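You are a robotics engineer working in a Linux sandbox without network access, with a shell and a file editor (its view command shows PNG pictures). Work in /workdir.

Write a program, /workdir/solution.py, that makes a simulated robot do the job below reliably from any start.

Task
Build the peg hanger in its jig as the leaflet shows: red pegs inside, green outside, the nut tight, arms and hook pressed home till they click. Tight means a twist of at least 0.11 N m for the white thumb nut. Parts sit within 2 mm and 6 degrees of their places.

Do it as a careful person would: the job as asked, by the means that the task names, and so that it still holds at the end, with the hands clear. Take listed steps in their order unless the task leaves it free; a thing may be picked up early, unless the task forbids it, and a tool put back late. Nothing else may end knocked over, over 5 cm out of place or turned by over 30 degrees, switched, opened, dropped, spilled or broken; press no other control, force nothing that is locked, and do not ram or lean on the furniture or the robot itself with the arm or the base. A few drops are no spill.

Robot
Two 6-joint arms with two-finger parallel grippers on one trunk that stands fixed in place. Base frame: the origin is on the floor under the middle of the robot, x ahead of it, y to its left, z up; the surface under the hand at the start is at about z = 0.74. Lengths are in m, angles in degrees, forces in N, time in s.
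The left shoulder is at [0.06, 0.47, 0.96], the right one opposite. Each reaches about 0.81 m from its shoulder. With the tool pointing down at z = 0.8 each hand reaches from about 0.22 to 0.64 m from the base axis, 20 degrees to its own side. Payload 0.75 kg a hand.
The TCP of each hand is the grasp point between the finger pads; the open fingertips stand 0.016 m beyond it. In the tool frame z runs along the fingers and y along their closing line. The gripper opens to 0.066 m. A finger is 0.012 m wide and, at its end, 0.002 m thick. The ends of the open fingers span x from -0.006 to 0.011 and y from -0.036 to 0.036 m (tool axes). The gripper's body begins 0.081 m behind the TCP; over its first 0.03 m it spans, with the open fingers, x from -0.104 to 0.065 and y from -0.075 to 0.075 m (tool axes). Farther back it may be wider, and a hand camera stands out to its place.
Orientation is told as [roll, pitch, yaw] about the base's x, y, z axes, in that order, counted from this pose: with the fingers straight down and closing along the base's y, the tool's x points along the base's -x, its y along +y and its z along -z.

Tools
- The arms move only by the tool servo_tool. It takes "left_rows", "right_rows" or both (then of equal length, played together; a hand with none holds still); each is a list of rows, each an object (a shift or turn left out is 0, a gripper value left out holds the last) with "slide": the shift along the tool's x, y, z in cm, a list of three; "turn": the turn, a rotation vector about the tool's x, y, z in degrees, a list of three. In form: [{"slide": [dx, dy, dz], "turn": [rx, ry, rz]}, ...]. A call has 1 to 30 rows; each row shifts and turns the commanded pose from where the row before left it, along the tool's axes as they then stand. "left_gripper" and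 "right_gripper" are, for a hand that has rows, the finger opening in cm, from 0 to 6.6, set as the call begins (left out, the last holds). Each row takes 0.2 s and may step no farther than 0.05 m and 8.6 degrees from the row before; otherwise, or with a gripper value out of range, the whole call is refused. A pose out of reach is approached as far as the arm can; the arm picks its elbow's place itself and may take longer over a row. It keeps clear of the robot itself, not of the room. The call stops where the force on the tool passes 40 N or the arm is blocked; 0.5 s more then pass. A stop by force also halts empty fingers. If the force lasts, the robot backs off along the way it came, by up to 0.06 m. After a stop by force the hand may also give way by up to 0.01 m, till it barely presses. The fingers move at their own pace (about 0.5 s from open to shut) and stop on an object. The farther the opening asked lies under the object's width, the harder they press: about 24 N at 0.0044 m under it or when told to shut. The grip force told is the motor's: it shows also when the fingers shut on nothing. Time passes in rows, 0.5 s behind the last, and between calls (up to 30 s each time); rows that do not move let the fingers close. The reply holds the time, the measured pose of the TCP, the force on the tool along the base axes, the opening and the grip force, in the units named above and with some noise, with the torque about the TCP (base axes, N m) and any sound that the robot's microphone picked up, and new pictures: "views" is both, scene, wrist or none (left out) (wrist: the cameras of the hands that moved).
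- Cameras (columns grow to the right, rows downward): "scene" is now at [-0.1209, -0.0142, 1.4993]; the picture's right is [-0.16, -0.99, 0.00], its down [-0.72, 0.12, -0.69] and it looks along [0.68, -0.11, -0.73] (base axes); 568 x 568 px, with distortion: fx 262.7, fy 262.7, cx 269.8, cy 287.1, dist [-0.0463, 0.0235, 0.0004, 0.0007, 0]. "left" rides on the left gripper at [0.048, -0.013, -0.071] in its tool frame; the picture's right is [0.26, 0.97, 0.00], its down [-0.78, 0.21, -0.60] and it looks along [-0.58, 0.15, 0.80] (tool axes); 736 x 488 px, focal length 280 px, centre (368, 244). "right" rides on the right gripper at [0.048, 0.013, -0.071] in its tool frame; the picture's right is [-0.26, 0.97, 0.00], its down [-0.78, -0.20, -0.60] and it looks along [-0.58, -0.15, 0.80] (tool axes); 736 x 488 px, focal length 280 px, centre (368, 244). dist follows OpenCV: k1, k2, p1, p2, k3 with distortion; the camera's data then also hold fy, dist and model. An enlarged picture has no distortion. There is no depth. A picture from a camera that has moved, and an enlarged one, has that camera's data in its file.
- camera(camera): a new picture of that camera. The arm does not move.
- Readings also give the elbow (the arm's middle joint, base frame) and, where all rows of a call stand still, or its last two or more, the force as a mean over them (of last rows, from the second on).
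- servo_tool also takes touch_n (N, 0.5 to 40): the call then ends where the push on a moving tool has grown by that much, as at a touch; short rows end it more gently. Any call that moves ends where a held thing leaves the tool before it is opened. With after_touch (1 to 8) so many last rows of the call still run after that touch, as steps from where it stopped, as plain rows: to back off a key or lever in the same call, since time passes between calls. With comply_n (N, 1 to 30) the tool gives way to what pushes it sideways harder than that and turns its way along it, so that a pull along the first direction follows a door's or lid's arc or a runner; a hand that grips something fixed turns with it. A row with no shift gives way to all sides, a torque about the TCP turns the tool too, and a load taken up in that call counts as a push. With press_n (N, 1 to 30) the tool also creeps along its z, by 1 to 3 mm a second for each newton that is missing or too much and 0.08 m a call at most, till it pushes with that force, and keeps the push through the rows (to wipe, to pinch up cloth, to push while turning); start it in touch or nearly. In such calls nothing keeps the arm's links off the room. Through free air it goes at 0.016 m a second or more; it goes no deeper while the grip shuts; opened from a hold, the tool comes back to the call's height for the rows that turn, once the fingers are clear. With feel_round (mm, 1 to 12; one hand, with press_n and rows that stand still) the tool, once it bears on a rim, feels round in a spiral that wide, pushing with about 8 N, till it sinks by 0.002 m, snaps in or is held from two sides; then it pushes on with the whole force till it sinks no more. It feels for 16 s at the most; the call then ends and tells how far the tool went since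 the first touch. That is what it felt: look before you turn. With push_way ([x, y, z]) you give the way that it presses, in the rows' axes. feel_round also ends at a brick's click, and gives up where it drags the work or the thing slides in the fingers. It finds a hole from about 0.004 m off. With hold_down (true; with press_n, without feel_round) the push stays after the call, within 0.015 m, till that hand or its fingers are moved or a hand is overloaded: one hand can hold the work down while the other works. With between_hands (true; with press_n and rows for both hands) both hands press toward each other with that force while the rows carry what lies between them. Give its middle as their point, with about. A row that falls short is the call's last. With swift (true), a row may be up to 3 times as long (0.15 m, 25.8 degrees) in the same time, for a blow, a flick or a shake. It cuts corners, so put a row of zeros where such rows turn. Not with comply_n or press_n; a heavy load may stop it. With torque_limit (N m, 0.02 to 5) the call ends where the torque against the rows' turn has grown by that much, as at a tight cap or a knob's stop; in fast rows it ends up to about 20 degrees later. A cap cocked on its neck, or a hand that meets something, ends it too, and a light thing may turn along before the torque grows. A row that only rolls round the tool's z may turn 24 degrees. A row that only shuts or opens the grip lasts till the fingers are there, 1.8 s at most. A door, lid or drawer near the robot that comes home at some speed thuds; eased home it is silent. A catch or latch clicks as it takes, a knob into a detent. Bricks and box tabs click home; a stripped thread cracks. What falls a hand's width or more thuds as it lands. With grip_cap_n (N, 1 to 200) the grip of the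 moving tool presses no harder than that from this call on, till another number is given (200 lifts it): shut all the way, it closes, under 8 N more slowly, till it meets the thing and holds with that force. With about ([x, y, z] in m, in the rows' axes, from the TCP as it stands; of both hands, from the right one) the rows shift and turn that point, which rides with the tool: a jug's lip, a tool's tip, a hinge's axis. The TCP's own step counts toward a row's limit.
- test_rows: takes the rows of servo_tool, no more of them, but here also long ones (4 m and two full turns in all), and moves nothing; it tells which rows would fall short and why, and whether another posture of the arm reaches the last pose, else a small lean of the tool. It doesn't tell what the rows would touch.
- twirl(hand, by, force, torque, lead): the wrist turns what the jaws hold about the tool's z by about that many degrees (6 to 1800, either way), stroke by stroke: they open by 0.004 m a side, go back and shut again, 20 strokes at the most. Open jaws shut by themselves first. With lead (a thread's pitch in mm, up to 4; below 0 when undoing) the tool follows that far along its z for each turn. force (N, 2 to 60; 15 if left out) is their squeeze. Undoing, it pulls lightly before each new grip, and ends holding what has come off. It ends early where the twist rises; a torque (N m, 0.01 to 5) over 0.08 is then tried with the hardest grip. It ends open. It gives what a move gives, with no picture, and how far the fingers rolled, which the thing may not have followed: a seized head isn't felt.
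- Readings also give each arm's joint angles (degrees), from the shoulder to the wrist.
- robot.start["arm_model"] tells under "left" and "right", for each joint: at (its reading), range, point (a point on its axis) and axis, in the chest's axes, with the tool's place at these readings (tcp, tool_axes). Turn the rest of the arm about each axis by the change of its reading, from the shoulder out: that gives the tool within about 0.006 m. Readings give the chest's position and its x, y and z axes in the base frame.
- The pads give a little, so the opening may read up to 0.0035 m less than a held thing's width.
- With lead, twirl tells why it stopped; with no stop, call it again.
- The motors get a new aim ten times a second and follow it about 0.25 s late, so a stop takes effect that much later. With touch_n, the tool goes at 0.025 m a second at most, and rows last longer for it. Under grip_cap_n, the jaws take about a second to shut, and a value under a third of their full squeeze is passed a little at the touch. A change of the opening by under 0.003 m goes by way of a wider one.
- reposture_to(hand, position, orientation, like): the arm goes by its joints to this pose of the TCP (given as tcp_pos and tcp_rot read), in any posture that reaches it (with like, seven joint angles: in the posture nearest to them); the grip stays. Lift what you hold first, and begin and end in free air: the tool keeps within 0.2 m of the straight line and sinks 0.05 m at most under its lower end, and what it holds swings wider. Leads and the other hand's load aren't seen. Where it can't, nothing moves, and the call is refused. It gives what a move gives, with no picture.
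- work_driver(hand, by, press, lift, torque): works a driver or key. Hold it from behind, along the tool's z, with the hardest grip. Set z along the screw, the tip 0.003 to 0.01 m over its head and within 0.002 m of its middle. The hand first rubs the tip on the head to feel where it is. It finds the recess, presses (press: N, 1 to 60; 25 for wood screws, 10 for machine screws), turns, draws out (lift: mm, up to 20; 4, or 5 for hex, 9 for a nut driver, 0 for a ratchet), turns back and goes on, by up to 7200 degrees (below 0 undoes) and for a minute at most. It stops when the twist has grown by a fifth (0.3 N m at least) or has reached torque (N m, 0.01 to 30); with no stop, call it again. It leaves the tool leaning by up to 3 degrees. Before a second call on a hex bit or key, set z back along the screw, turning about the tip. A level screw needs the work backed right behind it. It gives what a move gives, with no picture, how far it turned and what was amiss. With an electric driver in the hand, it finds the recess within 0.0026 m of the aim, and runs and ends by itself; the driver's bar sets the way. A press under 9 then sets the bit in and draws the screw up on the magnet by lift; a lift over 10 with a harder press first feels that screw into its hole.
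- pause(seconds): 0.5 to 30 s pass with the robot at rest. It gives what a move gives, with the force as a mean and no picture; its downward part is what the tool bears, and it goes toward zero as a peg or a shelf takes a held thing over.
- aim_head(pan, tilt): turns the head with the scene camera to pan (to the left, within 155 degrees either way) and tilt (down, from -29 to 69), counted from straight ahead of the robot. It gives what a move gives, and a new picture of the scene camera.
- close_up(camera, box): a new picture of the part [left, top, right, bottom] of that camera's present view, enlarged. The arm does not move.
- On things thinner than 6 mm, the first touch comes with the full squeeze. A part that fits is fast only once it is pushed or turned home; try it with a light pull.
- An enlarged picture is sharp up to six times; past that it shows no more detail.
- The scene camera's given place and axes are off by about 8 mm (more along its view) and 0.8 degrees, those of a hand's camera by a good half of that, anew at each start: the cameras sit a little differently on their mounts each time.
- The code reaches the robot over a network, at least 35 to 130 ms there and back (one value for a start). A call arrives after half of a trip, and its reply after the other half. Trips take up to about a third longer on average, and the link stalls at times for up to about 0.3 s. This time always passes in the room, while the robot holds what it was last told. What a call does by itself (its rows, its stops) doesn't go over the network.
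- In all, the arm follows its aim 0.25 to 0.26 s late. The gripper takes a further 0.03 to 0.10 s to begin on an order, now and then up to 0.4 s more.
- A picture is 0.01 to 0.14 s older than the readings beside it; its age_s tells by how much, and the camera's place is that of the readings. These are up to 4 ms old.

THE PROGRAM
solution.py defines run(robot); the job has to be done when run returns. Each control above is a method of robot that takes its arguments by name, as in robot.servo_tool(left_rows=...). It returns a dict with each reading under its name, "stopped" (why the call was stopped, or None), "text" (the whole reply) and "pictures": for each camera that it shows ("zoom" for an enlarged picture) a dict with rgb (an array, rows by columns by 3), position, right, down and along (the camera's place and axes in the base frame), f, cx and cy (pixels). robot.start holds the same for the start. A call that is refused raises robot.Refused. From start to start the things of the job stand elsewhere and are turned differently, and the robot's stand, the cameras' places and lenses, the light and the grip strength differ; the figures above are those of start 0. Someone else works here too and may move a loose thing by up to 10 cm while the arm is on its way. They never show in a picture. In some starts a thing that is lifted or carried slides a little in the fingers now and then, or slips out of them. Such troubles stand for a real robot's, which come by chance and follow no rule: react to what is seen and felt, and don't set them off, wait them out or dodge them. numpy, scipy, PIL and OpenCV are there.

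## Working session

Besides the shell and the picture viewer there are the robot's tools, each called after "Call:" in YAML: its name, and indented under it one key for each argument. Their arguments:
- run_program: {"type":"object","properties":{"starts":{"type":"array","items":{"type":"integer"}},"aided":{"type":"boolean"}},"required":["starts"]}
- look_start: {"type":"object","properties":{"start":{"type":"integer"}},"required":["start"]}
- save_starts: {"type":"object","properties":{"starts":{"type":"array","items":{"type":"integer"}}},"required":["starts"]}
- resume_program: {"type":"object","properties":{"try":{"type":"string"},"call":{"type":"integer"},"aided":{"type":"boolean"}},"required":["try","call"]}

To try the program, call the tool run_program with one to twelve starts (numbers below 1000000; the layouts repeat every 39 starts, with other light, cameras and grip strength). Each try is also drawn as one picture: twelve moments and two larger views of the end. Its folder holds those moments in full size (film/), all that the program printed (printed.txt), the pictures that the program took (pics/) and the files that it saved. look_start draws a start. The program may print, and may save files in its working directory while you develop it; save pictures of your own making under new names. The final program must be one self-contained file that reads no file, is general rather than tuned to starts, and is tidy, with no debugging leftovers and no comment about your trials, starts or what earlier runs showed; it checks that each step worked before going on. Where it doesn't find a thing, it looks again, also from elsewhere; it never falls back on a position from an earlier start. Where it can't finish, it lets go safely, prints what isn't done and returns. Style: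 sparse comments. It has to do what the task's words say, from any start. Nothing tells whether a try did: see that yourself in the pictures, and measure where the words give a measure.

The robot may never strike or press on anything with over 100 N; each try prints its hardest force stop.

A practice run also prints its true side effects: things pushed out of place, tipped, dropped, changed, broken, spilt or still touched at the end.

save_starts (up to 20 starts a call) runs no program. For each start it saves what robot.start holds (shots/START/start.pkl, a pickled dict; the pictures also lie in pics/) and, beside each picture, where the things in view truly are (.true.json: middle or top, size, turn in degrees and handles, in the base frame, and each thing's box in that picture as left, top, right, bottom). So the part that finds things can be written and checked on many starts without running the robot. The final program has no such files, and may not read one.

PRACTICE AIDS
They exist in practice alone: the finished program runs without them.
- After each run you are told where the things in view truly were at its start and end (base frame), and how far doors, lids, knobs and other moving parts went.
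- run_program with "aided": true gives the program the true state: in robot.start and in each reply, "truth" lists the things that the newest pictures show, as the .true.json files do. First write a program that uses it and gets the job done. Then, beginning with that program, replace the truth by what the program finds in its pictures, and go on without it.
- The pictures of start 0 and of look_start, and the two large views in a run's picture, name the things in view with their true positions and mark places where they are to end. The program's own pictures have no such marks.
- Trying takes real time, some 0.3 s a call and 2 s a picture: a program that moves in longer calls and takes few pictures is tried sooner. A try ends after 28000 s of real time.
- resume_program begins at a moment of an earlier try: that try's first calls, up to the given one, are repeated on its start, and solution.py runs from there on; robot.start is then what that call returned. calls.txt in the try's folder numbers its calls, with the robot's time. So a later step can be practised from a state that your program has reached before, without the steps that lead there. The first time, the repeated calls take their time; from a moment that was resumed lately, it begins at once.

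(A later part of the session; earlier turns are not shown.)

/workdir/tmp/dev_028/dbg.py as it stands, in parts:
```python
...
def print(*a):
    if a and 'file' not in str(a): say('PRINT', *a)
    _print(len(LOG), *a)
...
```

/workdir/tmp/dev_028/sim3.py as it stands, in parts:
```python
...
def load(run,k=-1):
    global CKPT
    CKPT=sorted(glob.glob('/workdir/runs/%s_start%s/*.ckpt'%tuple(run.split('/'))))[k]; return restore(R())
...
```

Call:
run_program:
  starts: [90,91,92,93,94,95,96,97,117,118,119,120]

```text
start 90: the program ran to its end; ended at 1520 s after 901 calls; force stops 0; side effects: none; picture: runs/028_start90/film.png
truly, at the start (base frame, m): white hanger arm middle [0.614, 0.245, 0.759], turned 0.0 degrees; red hanging peg middle [0.508, -0.383, 0.792], turned -90.0 degrees; green hanging peg middle [0.588, -0.384, 0.792], turned -90.0 degrees; white hanger arm middle [0.614, 0.185, 0.759], turned 0.0 degrees; red hanging peg middle [0.508, -0.433, 0.792], turned -90.0 degrees; green hanging peg middle [0.588, -0.434, 0.792], turned -90.0 degrees; white hanger arm middle [0.614, 0.125, 0.759], turned 0.0 degrees; red hanging peg middle [0.507, -0.483, 0.792], turned -90.0 degrees; green hanging peg middle [0.587, -0.484, 0.792], turned -90.0 degrees; white hanger arm middle [0.614, 0.065, 0.759], turned 0.0 degrees; red hanging peg middle [0.507, -0.533, 0.792], turned -90.0 degrees; green hanging peg middle [0.587, -0.534, 0.792], turned -90.0 degrees; purple cover disc middle [0.495, 0.235, 0.754], turned 90.0 degrees; white thumb nut middle [0.495, 0.155, 0.755], turned 90.0 degrees; purple swivel hook middle [0.495, 0.075, 0.795], turned -90.0 degrees; purple hanger hub middle [0.555, -0.15, 0.84], turned -90.0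 degrees
truly, at the end (base frame, m): white hanger arm middle [0.629, -0.152, 0.83], turned -2.0 degrees; red hanging peg middle [0.626, -0.152, 0.817], turned -92.0 degrees; green hanging peg middle [0.679, -0.153, 0.817], turned -92.0 degrees; white hanger arm middle [0.557, -0.075, 0.83], turned 89.0 degrees; red hanging peg middle [0.557, -0.078, 0.817], turned 89.0 degrees; green hanging peg middle [0.558, -0.026, 0.817], turned -90.0 degrees; white hanger arm middle [0.553, -0.224, 0.83], turned -91.0 degrees; red hanging peg middle [0.554, -0.222, 0.817], turned -92.0 degrees; green hanging peg middle [0.552, -0.273, 0.817], turned 90.0 degrees; white hanger arm middle [0.48, -0.147, 0.83], turned 178.0 degrees; red hanging peg middle [0.483, -0.147, 0.817], turned -90.0 degrees; green hanging peg middle [0.431, -0.144, 0.817], turned 88.0 degrees; purple cover disc middle [0.555, -0.15, 0.845], turned 51.0 degrees; white thumb nut middle [0.555, -0.15, 0.857], turned 147.0 degrees; purple swivel hook middle [0.555, -0.15, 0.913], turned -92.0 degrees; dish cloth middle [0.316, 0.494, 0.74], its own corners [[0.189, 0.624, 0.741], [0.184, 0.375, 0.741], [0.437, 0.368, 0.741], [0.441, 0.617, 0.741]], 100% lying open
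56 Trying again: the hook slipped out.
611 Trying again: turned on purpose.

start 91: the program ran to its end; ended at 1434 s after 900 calls; force stops 0; side effects: none; picture: runs/028_start91/film.png
truly, at the start (base frame, m): white hanger arm middle [0.608, 0.251, 0.759], turned 3.0 degrees; red hanging peg middle [0.517, -0.382, 0.792], turned -82.0 degrees; green hanging peg middle [0.596, -0.371, 0.792], turned -82.0 degrees; white hanger arm middle [0.611, 0.191, 0.759], turned 3.0 degrees; red hanging peg middle [0.523, -0.431, 0.792], turned -82.0 degrees; green hanging peg middle [0.603, -0.421, 0.792], turned -82.0 degrees; white hanger arm middle [0.614, 0.131, 0.759], turned 3.0 degrees; red hanging peg middle [0.53, -0.481, 0.792], turned -82.0 degrees; green hanging peg middle [0.609, -0.47, 0.792], turned -82.0 degrees; white hanger arm middle [0.617, 0.071, 0.759], turned 3.0 degrees; red hanging peg middle [0.536, -0.53, 0.792], turned -82.0 degrees; green hanging peg middle [0.616, -0.52, 0.792], turned -82.0 degrees; purple cover disc middle [0.49, 0.235, 0.754], turned 93.0 degrees; white thumb nut middle [0.494, 0.155, 0.755], turned 93.0 degrees; purple swivel hook middle [0.498, 0.075, 0.795], turned -87.0 degrees; purple hanger hub middle [0.555, -0.15, 0.84], turned -90.0 degrees
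truly, at the end (base frame, m): white hanger arm middle [0.627, -0.151, 0.83], turned 0.0 degrees; red hanging peg middle [0.625, -0.151, 0.817], turned -90.0 degrees; green hanging peg middle [0.677, -0.151, 0.817], turned -89.0 degrees; white hanger arm middle [0.553, -0.077, 0.83], turned 90.0 degrees; red hanging peg middle [0.553, -0.079, 0.817], turned 88.0 degrees; green hanging peg middle [0.553, -0.028, 0.817], turned -90.0 degrees; white hanger arm middle [0.553, -0.226, 0.83], turned -90.0 degrees; red hanging peg middle [0.553, -0.224, 0.817], turned -89.0 degrees; green hanging peg middle [0.552, -0.275, 0.817], turned 90.0 degrees; white hanger arm middle [0.478, -0.151, 0.83], turned -180.0 degrees; red hanging peg middle [0.48, -0.151, 0.817], turned -90.0 degrees; green hanging peg middle [0.429, -0.151, 0.817], turned -91.0 degrees; purple cover disc middle [0.553, -0.151, 0.845], turned 139.0 degrees; white thumb nut middle [0.553, -0.151, 0.857], turned 95.0 degrees; purple swivel hook middle [0.553, -0.151, 0.913], turned -90.0 degrees; dish cloth middle [0.316, 0.494, 0.74], its own corners [[0.188, 0.624, 0.741], [0.184, 0.375, 0.741], [0.437, 0.368, 0.741], [0.441, 0.618, 0.741]], 100% lying open
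602 Trying again: turned on purpose.

start 92: the program ran to its end; ended at 1457 s after 884 calls; force stops 0; side effects: none; picture: runs/028_start92/film.png
truly, at the start (base frame, m): white hanger arm middle [0.609, 0.252, 0.759], turned 3.0 degrees; red hanging peg middle [0.517, -0.382, 0.792], turned -83.0 degrees; green hanging peg middle [0.596, -0.372, 0.792], turned -83.0 degrees; white hanger arm middle [0.612, 0.192, 0.759], turned 3.0 degrees; red hanging peg middle [0.523, -0.432, 0.792], turned -83.0 degrees; green hanging peg middle [0.603, -0.421, 0.792], turned -83.0 degrees; white hanger arm middle [0.615, 0.133, 0.759], turned 3.0 degrees; red hanging peg middle [0.53, -0.481, 0.792], turned -83.0 degrees; green hanging peg middle [0.609, -0.471, 0.792], turned -83.0 degrees; white hanger arm middle [0.618, 0.073, 0.759], turned 3.0 degrees; red hanging peg middle [0.536, -0.531, 0.792], turned -83.0 degrees; green hanging peg middle [0.615, -0.521, 0.792], turned -83.0 degrees; purple cover disc middle [0.491, 0.236, 0.754], turned 93.0 degrees; white thumb nut middle [0.495, 0.157, 0.755], turned 93.0 degrees; purple swivel hook middle [0.499, 0.076, 0.795], turned -87.0 degrees; dish cloth middle [0.316, 0.494, 0.74], its own corners [[0.189, 0.624, 0.741], [0.184, 0.375, 0.741], [0.437, 0.368, 0.741], [0.441, 0.617, 0.741]], 100% lying open
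truly, at the end (base frame, m): white hanger arm middle [0.626, -0.154, 0.83], turned -2.0 degrees; red hanging peg middle [0.624, -0.154, 0.817], turned -92.0 degrees; green hanging peg middle [0.675, -0.155, 0.817], turned -92.0 degrees; white hanger arm middle [0.554, -0.077, 0.83], turned 88.0 degrees; red hanging peg middle [0.554, -0.08, 0.817], turned 87.0 degrees; green hanging peg middle [0.556, -0.028, 0.817], turned -91.0 degrees; white hanger arm middle [0.549, -0.226, 0.83], turned -92.0 degrees; red hanging peg middle [0.549, -0.223, 0.817], turned -91.0 degrees; green hanging peg middle [0.548, -0.276, 0.817], turned 91.0 degrees; white hanger arm middle [0.477, -0.15, 0.83], turned 178.0 degrees; red hanging peg middle [0.48, -0.149, 0.817], turned 88.0 degrees; green hanging peg middle [0.428, -0.148, 0.817], turned -92.0 degrees; purple cover disc middle [0.552, -0.152, 0.845], turned -173.0 degrees; white thumb nut middle [0.551, -0.152, 0.857], turned 157.0 degrees; purple swivel hook middle [0.551, -0.152, 0.913], turned -92.0 degrees; dish cloth middle [0.316, 0.494, 0.74], its own corners [[0.189, 0.624, 0.741], [0.184, 0.375, 0.741], [0.437, 0.368, 0.741], [0.441, 0.617, 0.741]], 100% lying open
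558 Trying again: turned on purpose.

start 93: the program ran to its end; ended at 1384 s after 846 calls; force stops 0; side effects: none; picture: runs/028_start93/film.png
truly, at the start (base frame, m): white hanger arm middle [0.623, 0.238, 0.759], turned -7.0 degrees; red hanging peg middle [0.509, -0.391, 0.792], turned -81.0 degrees; green hanging peg middle [0.588, -0.378, 0.792], turned -81.0 degrees; white hanger arm middle [0.616, 0.179, 0.759], turned -7.0 degrees; red hanging peg middle [0.517, -0.44, 0.792], turned -81.0 degrees; green hanging peg middle [0.596, -0.428, 0.792], turned -81.0 degrees; white hanger arm middle [0.609, 0.119, 0.759], turned -7.0 degrees; red hanging peg middle [0.524, -0.489, 0.792], turned -81.0 degrees; green hanging peg middle [0.603, -0.477, 0.792], turned -81.0 degrees; white hanger arm middle [0.602, 0.059, 0.759], turned -7.0 degrees; red hanging peg middle [0.532, -0.539, 0.792], turned -81.0 degrees; green hanging peg middle [0.611, -0.526, 0.792], turned -81.0 degrees; purple cover disc middle [0.504, 0.242, 0.754], turned 83.0 degrees; white thumb nut middle [0.495, 0.163, 0.755], turned 83.0 degrees; purple swivel hook middle [0.485, 0.083, 0.795], turned -97.0 degrees; peg board middle [0.57, -0.457, 0.777], turned -81.0 degrees
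truly, at the end (base frame, m): white hanger arm middle [0.631, -0.147, 0.83], turned 2.0 degrees; red hanging peg middle [0.628, -0.147, 0.817], turned -89.0 degrees; green hanging peg middle [0.68, -0.145, 0.817], turned -88.0 degrees; white hanger arm middle [0.555, -0.075, 0.83], turned 92.0 degrees; red hanging peg middle [0.554, -0.077, 0.817], turned 91.0 degrees; green hanging peg middle [0.553, -0.025, 0.817], turned -89.0 degrees; white hanger arm middle [0.558, -0.224, 0.83], turned -89.0 degrees; red hanging peg middle [0.558, -0.221, 0.817], turned -89.0 degrees; green hanging peg middle [0.559, -0.273, 0.817], turned -90.0 degrees; white hanger arm middle [0.482, -0.151, 0.83], turned -178.0 degrees; red hanging peg middle [0.484, -0.151, 0.817], turned -87.0 degrees; green hanging peg middle [0.433, -0.153, 0.817], turned 92.0 degrees; purple cover disc middle [0.556, -0.149, 0.846], turned -168.0 degrees; white thumb nut middle [0.556, -0.149, 0.857], turned -61.0 degrees; purple swivel hook middle [0.556, -0.149, 0.913], turned -89.0 degrees; dish cloth middle [0.316, 0.494, 0.74], its own corners [[0.189, 0.624, 0.741], [0.184, 0.375, 0.741], [0.437, 0.368, 0.741], [0.441, 0.617, 0.741]], 100% lying open
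540 Trying again: turned on purpose.

start 94: the program ran to its end; ended at 1474 s after 860 calls; force stops 0; side effects: none; picture: runs/028_start94/film.png
truly, at the start (base frame, m): white hanger arm middle [0.612, 0.258, 0.759], turned 0.0 degrees; red hanging peg middle [0.515, -0.366, 0.792], turned -92.0 degrees; green hanging peg middle [0.595, -0.369, 0.792], turned -92.0 degrees; white hanger arm middle [0.613, 0.198, 0.759], turned 0.0 degrees; red hanging peg middle [0.514, -0.416, 0.792], turned -92.0 degrees; green hanging peg middle [0.594, -0.419, 0.792], turned -92.0 degrees; white hanger arm middle [0.613, 0.138, 0.759], turned 0.0 degrees; red hanging peg middle [0.512, -0.466, 0.792], turned -92.0 degrees; green hanging peg middle [0.592, -0.469, 0.792], turned -92.0 degrees; white hanger arm middle [0.614, 0.078, 0.759], turned 0.0 degrees; red hanging peg middle [0.51, -0.516, 0.792], turned -92.0 degrees; green hanging peg middle [0.59, -0.519, 0.792], turned -92.0 degrees; purple cover disc middle [0.494, 0.247, 0.754], turned 90.0 degrees; white thumb nut middle [0.494, 0.167, 0.755], turned 90.0 degrees; purple swivel hook middle [0.495, 0.087, 0.795], turned -90.0 degrees; arm board middle [0.574, 0.167, 0.75], turned -90.0 degrees
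truly, at the end (base frame, m): white hanger arm middle [0.629, -0.151, 0.83], turned 0.0 degrees; red hanging peg middle [0.626, -0.151, 0.817], turned 90.0 degrees; green hanging peg middle [0.678, -0.151, 0.817], turned -91.0 degrees; white hanger arm middle [0.556, -0.076, 0.83], turned 89.0 degrees; red hanging peg middle [0.556, -0.079, 0.817], turned 90.0 degrees; green hanging peg middle [0.557, -0.026, 0.817], turned -92.0 degrees; white hanger arm middle [0.554, -0.225, 0.83], turned -91.0 degrees; red hanging peg middle [0.554, -0.221, 0.817], turned -90.0 degrees; green hanging peg middle [0.553, -0.274, 0.817], turned -90.0 degrees; white hanger arm middle [0.48, -0.149, 0.83], turned 179.0 degrees; red hanging peg middle [0.482, -0.149, 0.817], turned -89.0 degrees; green hanging peg middle [0.43, -0.148, 0.817], turned -90.0 degrees; purple cover disc middle [0.554, -0.15, 0.845], turned -58.0 degrees; white thumb nut middle [0.555, -0.15, 0.857], turned 130.0 degrees; purple swivel hook middle [0.555, -0.15, 0.913], turned -91.0 degrees; dish cloth middle [0.316, 0.494, 0.74], its own corners [[0.188, 0.624, 0.741], [0.184, 0.375, 0.741], [0.437, 0.368, 0.741], [0.441, 0.618, 0.741]], 100% lying open
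713 Trying again: turned on purpose.

start 95: the program ran to its end; ended at 1440 s after 878 calls; force stops 0; side effects: none; picture: runs/028_start95/film.png
truly, at the start (base frame, m): white hanger arm middle [0.614, 0.245, 0.759], turned 0.0 degrees; red hanging peg middle [0.529, -0.385, 0.792], turned -91.0 degrees; green hanging peg middle [0.609, -0.386, 0.792], turned -91.0 degrees; white hanger arm middle [0.614, 0.185, 0.759], turned 0.0 degrees; red hanging peg middle [0.528, -0.435, 0.792], turned -91.0 degrees; green hanging peg middle [0.608, -0.436, 0.792], turned -91.0 degrees; white hanger arm middle [0.614, 0.125, 0.759], turned 0.0 degrees; red hanging peg middle [0.527, -0.485, 0.792], turned -91.0 degrees; green hanging peg middle [0.607, -0.486, 0.792], turned -91.0 degrees; white hanger arm middle [0.614, 0.065, 0.759], turned 0.0 degrees; red hanging peg middle [0.527, -0.535, 0.792], turned -91.0 degrees; green hanging peg middle [0.607, -0.536, 0.792], turned -91.0 degrees; purple cover disc middle [0.495, 0.235, 0.754], turned 90.0 degrees; white thumb nut middle [0.495, 0.155, 0.755], turned 90.0 degrees; purple swivel hook middle [0.495, 0.075, 0.795], turned -90.0 degrees; peg board middle [0.578, -0.46, 0.777], turned -91.0 degrees
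truly, at the end (base frame, m): white hanger arm middle [0.628, -0.153, 0.83], turned -2.0 degrees; red hanging peg middle [0.626, -0.153, 0.817], turned -91.0 degrees; green hanging peg middle [0.678, -0.155, 0.817], turned -91.0 degrees; white hanger arm middle [0.556, -0.076, 0.83], turned 88.0 degrees; red hanging peg middle [0.556, -0.079, 0.817], turned -92.0 degrees; green hanging peg middle [0.558, -0.027, 0.817], turned -92.0 degrees; white hanger arm middle [0.552, -0.225, 0.83], turned -91.0 degrees; red hanging peg middle [0.552, -0.223, 0.817], turned 89.0 degrees; green hanging peg middle [0.55, -0.275, 0.817], turned -90.0 degrees; white hanger arm middle [0.479, -0.147, 0.83], turned 177.0 degrees; red hanging peg middle [0.482, -0.147, 0.817], turned -91.0 degrees; green hanging peg middle [0.43, -0.145, 0.817], turned -92.0 degrees; purple cover disc middle [0.553, -0.151, 0.845], turned -59.0 degrees; white thumb nut middle [0.554, -0.151, 0.857], turned -148.0 degrees; purple swivel hook middle [0.554, -0.151, 0.913], turned -93.0 degrees; dish cloth middle [0.316, 0.494, 0.74], its own corners [[0.189, 0.624, 0.741], [0.184, 0.375, 0.741], [0.437, 0.368, 0.741], [0.441, 0.617, 0.741]], 100% lying open
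660 Trying again: turned on purpose.

start 96: the program ran to its end; ended at 1429 s after 851 calls; force stops 0; side effects: none; picture: runs/028_start96/film.png
truly, at the start (base frame, m): white hanger arm middle [0.615, 0.254, 0.759], turned 1.0 degrees; red hanging peg middle [0.516, -0.381, 0.792], turned -92.0 degrees; green hanging peg middle [0.596, -0.383, 0.792], turned -92.0 degrees; white hanger arm middle [0.616, 0.194, 0.759], turned 1.0 degrees; red hanging peg middle [0.515, -0.431, 0.792], turned -92.0 degrees; green hanging peg middle [0.595, -0.433, 0.792], turned -92.0 degrees; white hanger arm middle [0.617, 0.134, 0.759], turned 1.0 degrees; red hanging peg middle [0.514, -0.481, 0.792], turned -92.0 degrees; green hanging peg middle [0.594, -0.483, 0.792], turned -92.0 degrees; white hanger arm middle [0.617, 0.074, 0.759], turned 1.0 degrees; red hanging peg middle [0.512, -0.531, 0.792], turned -92.0 degrees; green hanging peg middle [0.592, -0.533, 0.792], turned -92.0 degrees; purple cover disc middle [0.496, 0.242, 0.754], turned 91.0 degrees; white thumb nut middle [0.498, 0.162, 0.755], turned 91.0 degrees; purple swivel hook middle [0.499, 0.082, 0.795], turned -89.0 degrees; purple hanger hub middle [0.555, -0.15, 0.84], turned -90.0 degrees
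truly, at the end (base frame, m): white hanger arm middle [0.628, -0.151, 0.83], turned 0.0 degrees; red hanging peg middle [0.625, -0.152, 0.817], turned -89.0 degrees; green hanging peg middle [0.678, -0.151, 0.817], turned -89.0 degrees; white hanger arm middle [0.554, -0.076, 0.83], turned 90.0 degrees; red hanging peg middle [0.554, -0.078, 0.817], turned 90.0 degrees; green hanging peg middle [0.554, -0.027, 0.817], turned -90.0 degrees; white hanger arm middle [0.553, -0.225, 0.83], turned -90.0 degrees; red hanging peg middle [0.554, -0.223, 0.817], turned -89.0 degrees; green hanging peg middle [0.553, -0.275, 0.817], turned 90.0 degrees; white hanger arm middle [0.479, -0.15, 0.83], turned 179.0 degrees; red hanging peg middle [0.482, -0.15, 0.817], turned -91.0 degrees; green hanging peg middle [0.43, -0.15, 0.817], turned 89.0 degrees; purple cover disc middle [0.554, -0.151, 0.845], turned -117.0 degrees; white thumb nut middle [0.554, -0.151, 0.857], turned -137.0 degrees; purple swivel hook middle [0.554, -0.151, 0.913], turned -91.0 degrees; dish cloth middle [0.316, 0.494, 0.74], its own corners [[0.189, 0.624, 0.741], [0.184, 0.375, 0.741], [0.437, 0.368, 0.741], [0.441, 0.617, 0.741]], 100% lying open
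636 Trying again: turned on purpose.

start 97: the program ran to its end; ended at 1377 s after 841 calls; force stops 0; side effects: none; picture: runs/028_start97/film.png
truly, at the start (base frame, m): white hanger arm middle [0.609, 0.252, 0.759], turned 4.0 degrees; red hanging peg middle [0.518, -0.372, 0.792], turned -90.0 degrees; green hanging peg middle [0.598, -0.371, 0.792], turned -90.0 degrees; white hanger arm middle [0.613, 0.192, 0.759], turned 4.0 degrees; red hanging peg middle [0.518, -0.422, 0.792], turned -90.0 degrees; green hanging peg middle [0.598, -0.421, 0.792], turned -90.0 degrees; white hanger arm middle [0.617, 0.132, 0.759], turned 4.0 degrees; red hanging peg middle [0.518, -0.472, 0.792], turned -90.0 degrees; green hanging peg middle [0.598, -0.471, 0.792], turned -90.0 degrees; white hanger arm middle [0.621, 0.073, 0.759], turned 4.0 degrees; red hanging peg middle [0.519, -0.522, 0.792], turned -90.0 degrees; green hanging peg middle [0.599, -0.521, 0.792], turned -90.0 degrees; purple cover disc middle [0.491, 0.234, 0.754], turned 94.0 degrees; white thumb nut middle [0.497, 0.154, 0.755], turned 94.0 degrees; purple swivel hook middle [0.502, 0.074, 0.795], turned -86.0 degrees; purple hanger hub middle [0.555, -0.15, 0.84], turned -90.0 degrees
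truly, at the end (base frame, m): white hanger arm middle [0.628, -0.153, 0.83], turned -1.0 degrees; red hanging peg middle [0.625, -0.153, 0.817], turned -90.0 degrees; green hanging peg middle [0.678, -0.154, 0.817], turned -91.0 degrees; white hanger arm middle [0.555, -0.077, 0.83], turned 89.0 degrees; red hanging peg middle [0.555, -0.08, 0.817], turned 88.0 degrees; green hanging peg middle [0.556, -0.028, 0.817], turned -90.0 degrees; white hanger arm middle [0.552, -0.226, 0.83], turned -91.0 degrees; red hanging peg middle [0.551, -0.224, 0.817], turned -91.0 degrees; green hanging peg middle [0.551, -0.276, 0.817], turned -90.0 degrees; white hanger arm middle [0.479, -0.15, 0.83], turned 178.0 degrees; red hanging peg middle [0.481, -0.15, 0.817], turned 89.0 degrees; green hanging peg middle [0.429, -0.148, 0.817], turned 90.0 degrees; purple cover disc middle [0.553, -0.152, 0.845], turned 167.0 degrees; white thumb nut middle [0.553, -0.152, 0.857], turned 96.0 degrees; purple swivel hook middle [0.553, -0.152, 0.913], turned -92.0 degrees; dish cloth middle [0.316, 0.494, 0.74], its own corners [[0.189, 0.624, 0.741], [0.184, 0.375, 0.741], [0.437, 0.368, 0.741], [0.441, 0.617, 0.741]], 100% lying open
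676 Trying again: turned on purpose.

start 117: the program ran to its end; ended at 1447 s after 883 calls; force stops 0; side effects: none; picture: runs/028_start117/film.png
truly, at the start (base frame, m): white hanger arm middle [0.619, 0.249, 0.759], turned -1.0 degrees; red hanging peg middle [0.511, -0.37, 0.792], turned -91.0 degrees; green hanging peg middle [0.591, -0.371, 0.792], turned -91.0 degrees; white hanger arm middle [0.618, 0.189, 0.759], turned -1.0 degrees; red hanging peg middle [0.511, -0.42, 0.792], turned -91.0 degrees; green hanging peg middle [0.591, -0.421, 0.792], turned -91.0 degrees; white hanger arm middle [0.617, 0.129, 0.759], turned -1.0 degrees; red hanging peg middle [0.51, -0.47, 0.792], turned -91.0 degrees; green hanging peg middle [0.59, -0.471, 0.792], turned -91.0 degrees; white hanger arm middle [0.616, 0.069, 0.759], turned -1.0 degrees; red hanging peg middle [0.51, -0.52, 0.792], turned -91.0 degrees; green hanging peg middle [0.59, -0.521, 0.792], turned -91.0 degrees; purple cover disc middle [0.501, 0.241, 0.754], turned 89.0 degrees; white thumb nut middle [0.499, 0.161, 0.755], turned 89.0 degrees; purple swivel hook middle [0.498, 0.081, 0.795], turned -91.0 degrees; peg board middle [0.56, -0.445, 0.777], turned -91.0 degrees
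truly, at the end (base frame, m): white hanger arm middle [0.629, -0.15, 0.83], turned 1.0 degrees; red hanging peg middle [0.626, -0.149, 0.817], turned -89.0 degrees; green hanging peg middle [0.678, -0.149, 0.817], turned -93.0 degrees; white hanger arm middle [0.555, -0.076, 0.83], turned 90.0 degrees; red hanging peg middle [0.554, -0.079, 0.817], turned 92.0 degrees; green hanging peg middle [0.554, -0.027, 0.817], turned -91.0 degrees; white hanger arm middle [0.556, -0.225, 0.83], turned -89.0 degrees; red hanging peg middle [0.555, -0.222, 0.817], turned 91.0 degrees; green hanging peg middle [0.557, -0.274, 0.817], turned -89.0 degrees; white hanger arm middle [0.48, -0.151, 0.83], turned -180.0 degrees; red hanging peg middle [0.483, -0.151, 0.817], turned -91.0 degrees; green hanging peg middle [0.431, -0.151, 0.817], turned -90.0 degrees; purple cover disc middle [0.555, -0.151, 0.845], turned 159.0 degrees; white thumb nut middle [0.555, -0.151, 0.857], turned 73.0 degrees; purple swivel hook middle [0.555, -0.151, 0.913], turned -90.0 degrees; dish cloth middle [0.316, 0.494, 0.74], its own corners [[0.189, 0.624, 0.741], [0.184, 0.375, 0.741], [0.437, 0.368, 0.741], [0.441, 0.617, 0.741]], 100% lying open
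739 Trying again: turned on purpose.

start 118: the program ran to its end; ended at 1450 s after 887 calls; force stops 1, the hardest at 43 N; side effects: none; picture: runs/028_start118/film.png
truly, at the start (base frame, m): white hanger arm middle [0.616, 0.241, 0.759], turned 2.0 degrees; red hanging peg middle [0.52, -0.376, 0.792], turned -90.0 degrees; green hanging peg middle [0.6, -0.376, 0.792], turned -90.0 degrees; white hanger arm middle [0.618, 0.181, 0.759], turned 2.0 degrees; red hanging peg middle [0.52, -0.426, 0.792], turned -90.0 degrees; green hanging peg middle [0.6, -0.426, 0.792], turned -90.0 degrees; white hanger arm middle [0.619, 0.121, 0.759], turned 2.0 degrees; red hanging peg middle [0.52, -0.476, 0.792], turned -90.0 degrees; green hanging peg middle [0.6, -0.476, 0.792], turned -90.0 degrees; white hanger arm middle [0.621, 0.061, 0.759], turned 2.0 degrees; red hanging peg middle [0.519, -0.526, 0.792], turned -90.0 degrees; green hanging peg middle [0.599, -0.526, 0.792], turned -90.0 degrees; purple cover disc middle [0.498, 0.227, 0.754], turned 92.0 degrees; white thumb nut middle [0.5, 0.147, 0.755], turned 92.0 degrees; purple swivel hook middle [0.502, 0.067, 0.795], turned -88.0 degrees; peg board middle [0.57, -0.451, 0.777], turned -90.0 degrees
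truly, at the end (base frame, m): white hanger arm middle [0.629, -0.149, 0.83], turned 1.0 degrees; red hanging peg middle [0.626, -0.149, 0.817], turned -88.0 degrees; green hanging peg middle [0.678, -0.148, 0.817], turned -89.0 degrees; white hanger arm middle [0.554, -0.076, 0.83], turned 91.0 degrees; red hanging peg middle [0.554, -0.078, 0.817], turned 92.0 degrees; green hanging peg middle [0.553, -0.026, 0.817], turned -89.0 degrees; white hanger arm middle [0.557, -0.225, 0.83], turned -88.0 degrees; red hanging peg middle [0.556, -0.222, 0.817], turned 91.0 degrees; green hanging peg middle [0.558, -0.274, 0.817], turned 92.0 degrees; white hanger arm middle [0.48, -0.152, 0.83], turned -179.0 degrees; red hanging peg middle [0.483, -0.152, 0.817], turned 90.0 degrees; green hanging peg middle [0.431, -0.153, 0.817], turned -89.0 degrees; purple cover disc middle [0.555, -0.15, 0.845], turned 133.0 degrees; white thumb nut middle [0.555, -0.15, 0.857], turned -44.0 degrees; purple swivel hook middle [0.555, -0.15, 0.913], turned -89.0 degrees; dish cloth middle [0.316, 0.494, 0.74], its own corners [[0.189, 0.624, 0.741], [0.184, 0.375, 0.741], [0.437, 0.368, 0.741], [0.441, 0.617, 0.741]], 100% lying open
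604 Trying again: turned on purpose.

start 119: the program ran to its end; ended at 1394 s after 857 calls; force stops 0; side effects: none; picture: runs/028_start119/film.png
truly, at the start (base frame, m): white hanger arm middle [0.62, 0.255, 0.759], turned -4.0 degrees; red hanging peg middle [0.521, -0.367, 0.792], turned -94.0 degrees; green hanging peg middle [0.601, -0.373, 0.792], turned -94.0 degrees; white hanger arm middle [0.615, 0.195, 0.759], turned -4.0 degrees; red hanging peg middle [0.517, -0.417, 0.792], turned -94.0 degrees; green hanging peg middle [0.597, -0.423, 0.792], turned -94.0 degrees; white hanger arm middle [0.611, 0.135, 0.759], turned -4.0 degrees; red hanging peg middle [0.513, -0.467, 0.792], turned -94.0 degrees; green hanging peg middle [0.593, -0.473, 0.792], turned -94.0 degrees; white hanger arm middle [0.607, 0.076, 0.759], turned -4.0 degrees; red hanging peg middle [0.509, -0.517, 0.792], turned -94.0 degrees; green hanging peg middle [0.589, -0.523, 0.792], turned -94.0 degrees; purple cover disc middle [0.501, 0.254, 0.754], turned 86.0 degrees; white thumb nut middle [0.495, 0.174, 0.755], turned 86.0 degrees; purple swivel hook middle [0.489, 0.094, 0.795], turned -94.0 degrees; arm board middle [0.575, 0.168, 0.75], turned -94.0 degrees
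truly, at the end (base frame, m): white hanger arm middle [0.629, -0.15, 0.83], turned 0.0 degrees; red hanging peg middle [0.627, -0.151, 0.817], turned -89.0 degrees; green hanging peg middle [0.679, -0.15, 0.817], turned -89.0 degrees; white hanger arm middle [0.555, -0.076, 0.83], turned 90.0 degrees; red hanging peg middle [0.554, -0.079, 0.817], turned -90.0 degrees; green hanging peg middle [0.555, -0.027, 0.817], turned -90.0 degrees; white hanger arm middle [0.555, -0.225, 0.83], turned -90.0 degrees; red hanging peg middle [0.554, -0.223, 0.817], turned 90.0 degrees; green hanging peg middle [0.554, -0.275, 0.817], turned -89.0 degrees; white hanger arm middle [0.48, -0.151, 0.83], turned 180.0 degrees; red hanging peg middle [0.483, -0.151, 0.817], turned -91.0 degrees; green hanging peg middle [0.431, -0.151, 0.817], turned -90.0 degrees; purple cover disc middle [0.554, -0.151, 0.845], turned 54.0 degrees; white thumb nut middle [0.554, -0.151, 0.857], turned 140.0 degrees; purple swivel hook middle [0.554, -0.151, 0.913], turned -89.0 degrees; dish cloth middle [0.316, 0.494, 0.74], its own corners [[0.188, 0.624, 0.741], [0.184, 0.375, 0.741], [0.437, 0.368, 0.741], [0.441, 0.618, 0.741]], 100% lying open
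560 Trying again: turned on purpose.

start 120: the program ran to its end; ended at 25 s after 21 calls; force stops 0; side effects: none; picture: runs/028_start120/film.png
truly, at the start (base frame, m): white hanger arm middle [0.613, 0.245, 0.759], turned 0.0 degrees; red hanging peg middle [0.524, -0.375, 0.792], turned -89.0 degrees; green hanging peg middle [0.604, -0.374, 0.792], turned -89.0 degrees; white hanger arm middle [0.613, 0.185, 0.759], turned 0.0 degrees; red hanging peg middle [0.525, -0.425, 0.792], turned -89.0 degrees; green hanging peg middle [0.605, -0.424, 0.792], turned -89.0 degrees; white hanger arm middle [0.613, 0.125, 0.759], turned 0.0 degrees; red hanging peg middle [0.526, -0.475, 0.792], turned -89.0 degrees; green hanging peg middle [0.606, -0.474, 0.792], turned -89.0 degrees; white hanger arm middle [0.613, 0.065, 0.759], turned 0.0 degrees; red hanging peg middle [0.526, -0.525, 0.792], turned -89.0 degrees; green hanging peg middle [0.606, -0.524, 0.792], turned -89.0 degrees; purple cover disc middle [0.495, 0.235, 0.754], turned 90.0 degrees; white thumb nut middle [0.495, 0.155, 0.755], turned 90.0 degrees; purple swivel hook middle [0.495, 0.075, 0.795], turned -90.0 degrees; purple hanger hub middle [0.555, -0.15, 0.84], turned -90.0 degrees
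truly, at the end (base frame, m): white hanger arm middle [0.613, 0.245, 0.759], turned 0.0 degrees; red hanging peg middle [0.524, -0.375, 0.792], turned -89.0 degrees; green hanging peg middle [0.604, -0.374, 0.792], turned -89.0 degrees; white hanger arm middle [0.613, 0.185, 0.759], turned 0.0 degrees; red hanging peg middle [0.525, -0.425, 0.792], turned -89.0 degrees; green hanging peg middle [0.605, -0.424, 0.792], turned -89.0 degrees; white hanger arm middle [0.613, 0.125, 0.759], turned 0.0 degrees; red hanging peg middle [0.526, -0.475, 0.792], turned -89.0 degrees; green hanging peg middle [0.606, -0.474, 0.792], turned -89.0 degrees; white hanger arm middle [0.613, 0.065, 0.759], turned 0.0 degrees; red hanging peg middle [0.526, -0.525, 0.792], turned -89.0 degrees; green hanging peg middle [0.606, -0.524, 0.792], turned -89.0 degrees; purple cover disc middle [0.495, 0.235, 0.754], turned 90.0 degrees; white thumb nut middle [0.495, 0.155, 0.755], turned 90.0 degrees; purple swivel hook middle [0.495, 0.075, 0.795], turned -90.0 degrees; dish cloth middle [0.316, 0.494, 0.74], its own corners [[0.188, 0.624, 0.741], [0.184, 0.375, 0.741], [0.437, 0.368, 0.741], [0.441, 0.618, 0.741]], 100% lying open
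18 Stopped the left camera does not show its fingers
```

```bash
cd /workdir; cut -c1-170 runs/028_start120/trace.txt | head -32; ls runs/028_start120/pics | grep png | tr '\n' ' '; t=runs/028_start118/trace.txt; n=$(grep -n '!!' $t | grep -v 'heard: snap' | grep -v torque | head -1 | cut -d: -f1); sed -n "$((n-14)),$((n+10))p" $t | cut -c1-260; cat dev/view.py | head -30
```

```text
   1 left move  at [ 327.6  260.5 1050.5] err [ 0.1 -0.1  0. ] mm [ 0.  0. -0.] deg w 66.0 F [0.  0.1 0.3] Tz 0.01 
   2 left move  at [ 338.8  497.5 1010.7] err [-1.1 -0.9  0.6] mm [ 0.1  0.1 -0. ] deg w 66.0 F [4.1 0.  1.2] Tz -0.10 
   3 left grip  at [ 338.7  497.6 1010.6]  w 66.0 F [4.  0.1 1. ] Tz -0.08 
   4    see left fingers 0.02 [0. 0. 0.] mm [0. 0. 0.] deg 
   5    see left fingers 0.03 [0. 0. 0.] mm [0. 0. 0.] deg 
   6 left grip  at [ 338.4  497.7 1010.6]  w 40.0 F [3.2 0.1 0.2] Tz -0.02 
   7    see left fingers 0.0 [0. 0. 0.] mm [0. 0. 0.] deg 
   8 left grip  at [ 338.1  497.7 1011.2]  w 24.0 F [ 3.6 -0.   1.2] Tz -0.05 
   9    see left fingers 0.0 [0. 0. 0.] mm [0. 0. 0.] deg 
  10 left grip  at [ 337.9  497.8 1011.1]  w 66.0 F [ 3.7 -0.   1.1] Tz -0.03 
  11 left grip  at [ 337.8  497.9 1011. ]  w 66.0 F [3.8 0.3 1. ] Tz -0.02 
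  12    see left fingers 0.02 [0. 0. 0.] mm [0. 0. 0.] deg 
  13    see left fingers 0.0 [0. 0. 0.] mm [0. 0. 0.] deg 
  14 left grip  at [ 337.6  498.  1010.9]  w 40.0 F [2.4 0.1 0.9] Tz 0.00 
  15    see left fingers 0.0 [0. 0. 0.] mm [0. 0. 0.] deg 
  16 left grip  at [ 337.5  498.  1010.8]  w 24.0 F [2.3 0.2 0.7] Tz -0.01 
  17    see left fingers 0.0 [0. 0. 0.] mm [0. 0. 0.] deg 
  18 left grip  at [ 337.4  498.1 1010.8]  w 66.0 F [2.2 0.2 0.8] Tz 0.01 
  18 PRINT Stopped the left camera does not show its fingers
  19 left grip  at [ 337.3  498.1 1010.7]  w 66.0 F [2.  0.1 0.5] Tz -0.06 
  20 right grip  at [ 276.5  -82.7 1073.3]  w 66.0 F [0.6 1.2 0.5] Tz 0.00 
  21 right move  at [ 339.2 -496.8 1011.1] err [-0.7  1.2  1. ] mm [-0.3 -0.2 -0.1] deg w 66.0 F [4.1 0.2 1.2] Tz 0.09 
  21   est table [350.   0. 766.] yaw 0.0 tilt 0.0
  21    left offsets [0. 0. 0. 0. 0. 0.] mount [0. 0. 0.] mm [0. 0. 0.] deg
  21    right offsets [0. 0. 0. 0. 0. 0.] mount [0. 0. 0.] mm [0. 0. 0.] deg
  21 wall 17.809112548828125 cpu 2.085082763
000_left.png 000_right.png 000_scene.png 005_left.png 006_zoom.png 008_zoom.png 010_zoom.png 014_left.png 015_zoom.png 017_zoom.png 019_zoom.png  296 >> FIND cover disc
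 297    see scene cover disc 0.99 [-1.2  1.4 -1.4] mm [-0.  -0.1 -0. ] deg 
 297 PLAN cover disc Carry 0.4 left at [492.6 231.4 746.1] w 56 pick lean 0 yaw 17 goal [360.   30.  736.8] yaw -60 lean 1
 297 >> PICK cover disc 
 298 left move  at [494.7 227.8 814.1] err [-0.7 -4.4  0.5] mm [-0.2  0.   0. ] deg w 65.8 F [-5.1  2.9  0.9] Tz 0.08 
 298 >> SEIZE cover disc left   
 299    see left cover disc 0.81 [ 3.8 -1.   0. ] mm [0.1 0.5 0.1] deg 
 300 left move  at [495.5 234.8 783.9] err [-0.1  2.4  0.1] mm [0.1 0.4 0.1] deg w 65.8 F [ 0.6 -0.8  1.6] Tz -0.01 
 301    see left cover disc 0.84 [ 0.8 -0.4  0.2] mm [ 0.  -0.  -0.1] deg 
 302 left move  at [496.6 233.4 767.8] err [1.1 0.9 3.9] mm [-0.2  0.1  0. ] deg w 66.1 F [-0.6 -0.6 13.4] Tz -0.17 
 303 left trim  at [496.5 233.5 768. ]  w 66.1 F [-1.   0.9 17.1] Tz -0.10 asked [-1.  -0.9 -3.9]
 304 left trim  at [496.3 233.7 768.1]  w 66.1 F [-2.4  1.4 21.9] Tz -0.05 asked [-1.  -1.  -4.1]
 305 left trim  at [496.3 234.1 768.3]  w 66.1 F [-1.4  1.6 27. ] Tz -0.22 asked [-0.9 -1.1 -4.2]
 306 left trim  at [496.3 234.3 768.3]  w 66.1 F [-1.8  2.4 32.1] Tz -0.14 asked [-1.  -1.5 -4.4]
 307    !! servo_tool ['stops so far: 1, the hardest at 43 N', 'stopped in row 1 (left hand): the force on the tool passed its limit at 43 N (the readings are from after the stop); the commanded pose is now the measured one'] stopped in row 1 (left hand): the 
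 307 left trim  at [496.2 234.2 769.3]  w 66.1 F [-0.4  0.4  5.4] Tz -0.03 asked [-1.1 -1.6 -4.4]
 308    !! servo_tool ['stops so far: 1, the hardest at 43 N'] None
 308 left trim  at [496.3 234.2 769.2]  w 66.1 F [ 0.3  0.5 11.5] Tz -0.06 asked [-1.1 -1.3 -5.4]
 309    !! servo_tool ['stops so far: 1, the hardest at 43 N'] None
 309 left trim  at [496.2 234.4 769.3]  w 66.1 F [-2.4  1.7 16.9] Tz -0.12 asked [-1.2 -1.4 -5.4]
 309 left settle False at [496.2 234.4 769.3] err [1.3 1.5 5.4] mm [-2.  -2.7  0.1] deg w 66.1 F [-2.4  1.7 16.9] Tz -0.12 
 310    !! servo_tool ['stops so far: 1, the hardest at 43 N'] None
 310 left grip  at [496.8 233.3 769.5]  w 57.1 F [-2.4  2.2 14.6] Tz 0.03 
 311    !! servo_tool ['stops so far: 1, the hardest at 43 N'] None
 311 left move  at [494.5 234.5 790.3] err [-2.2  1.2 -4.2] mm [ 0.3  0.7 -0.1] deg w 57.1 F [ 0.   0.2 -3. ] Tz 0.04 
# view.py RUN cols scale n n n ...   (n: call number in trace.txt; 'c' suffix = class view, 'r' = raw)
import sys,os
for f in ('p1_geom','p2_vision','p3_things','tools'): exec(open('/workdir/dev/%s.py'%f).read())
def files(run):
    LOG,SC,start=pickle.load(open(run+'/log.pkl','rb')); F=sorted((f for f in glob.glob(run+'/pics/*.png') if not os.path.basename(f).startswith('000')),key=lambda f:int(os.path.basename(f).split('_')[0]))
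    k=0; out={}; F=F[len(F)-sum(bool(e['reply'].get('pictures')) for e in LOG):]
    for i,e in enumerate(LOG):
        if e['reply'].get('pictures'):
            if k<len(F): out[i+1]=F[k]
            k+=1
    assert k==len(F),(k,len(F))
    return LOG,SC,start,out
def rundir(a): return a if os.path.isdir(a) else sorted(glob.glob('/workdir/runs/*%s_start%s'%tuple(a.split('/'))))[-1]
if __name__=='__main__':
    LOG,SC,start,F=files(rundir(sys.argv[1])); ims=[]; scale=float(sys.argv[3])
    for a in sys.argv[4:]:
        n=max(k for k in F if k<=int(a.rstrip('cr'))); sc=SC.get(n); p=load_pic(F[n],sc and sc[2])
        if a[-1]=='c': im=classview(p)
        elif a[-1]=='r' or not sc: im=p.raw
        else:
            scene=[(globals()[m] if isinstance(m,str) else fingers(m[1] or 66),T,c) for _,m,T,c in sc[0]]
            im=overlay(p,scene,range(len(sc[1])),spacing=2.5 if scale>=1 else 1.2)
        im=cv2.resize(im,None,fx=scale,fy=scale,interpolation=cv2.INTER_AREA); cv2.putText(im,a,(4,14),0,0.5,(255,255,0),1); ims.append(im)
    save(ims,int(sys.argv[2]))
```

```bash
cd /workdir; python3 dev/view.py 028/120 3 0.55 4r 4c 4 5r 5c 7r; cp tmp/a.png tmp/b.png; python3 dev/view.py 028/118 3 0.55 297 299 299r 301 301r 312; python3 - <<'E'
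import pickle
LOG,SC,start=pickle.load(open('/workdir/runs/028_start120/log.pkl','rb')); print({k:v[2] for k,v in SC.items()})
E
```

```text
{4: array([69.601585, 55.453228, 44.801445], dtype=float32), 5: array([69.601585, 55.453228, 44.801445], dtype=float32), 7: array([69.601585, 55.453228, 44.801445], dtype=float32), 9: array([69.601585, 55.453228, 44.801445], dtype=float32), 12: array([69.601585, 55.453228, 44.801445], dtype=float32), 13: array([69.601585, 55.453228, 44.801445], dtype=float32), 15: array([69.601585, 55.453228, 44.801445], dtype=float32), 17: array([69.601585, 55.453228, 44.801445], dtype=float32)}
```

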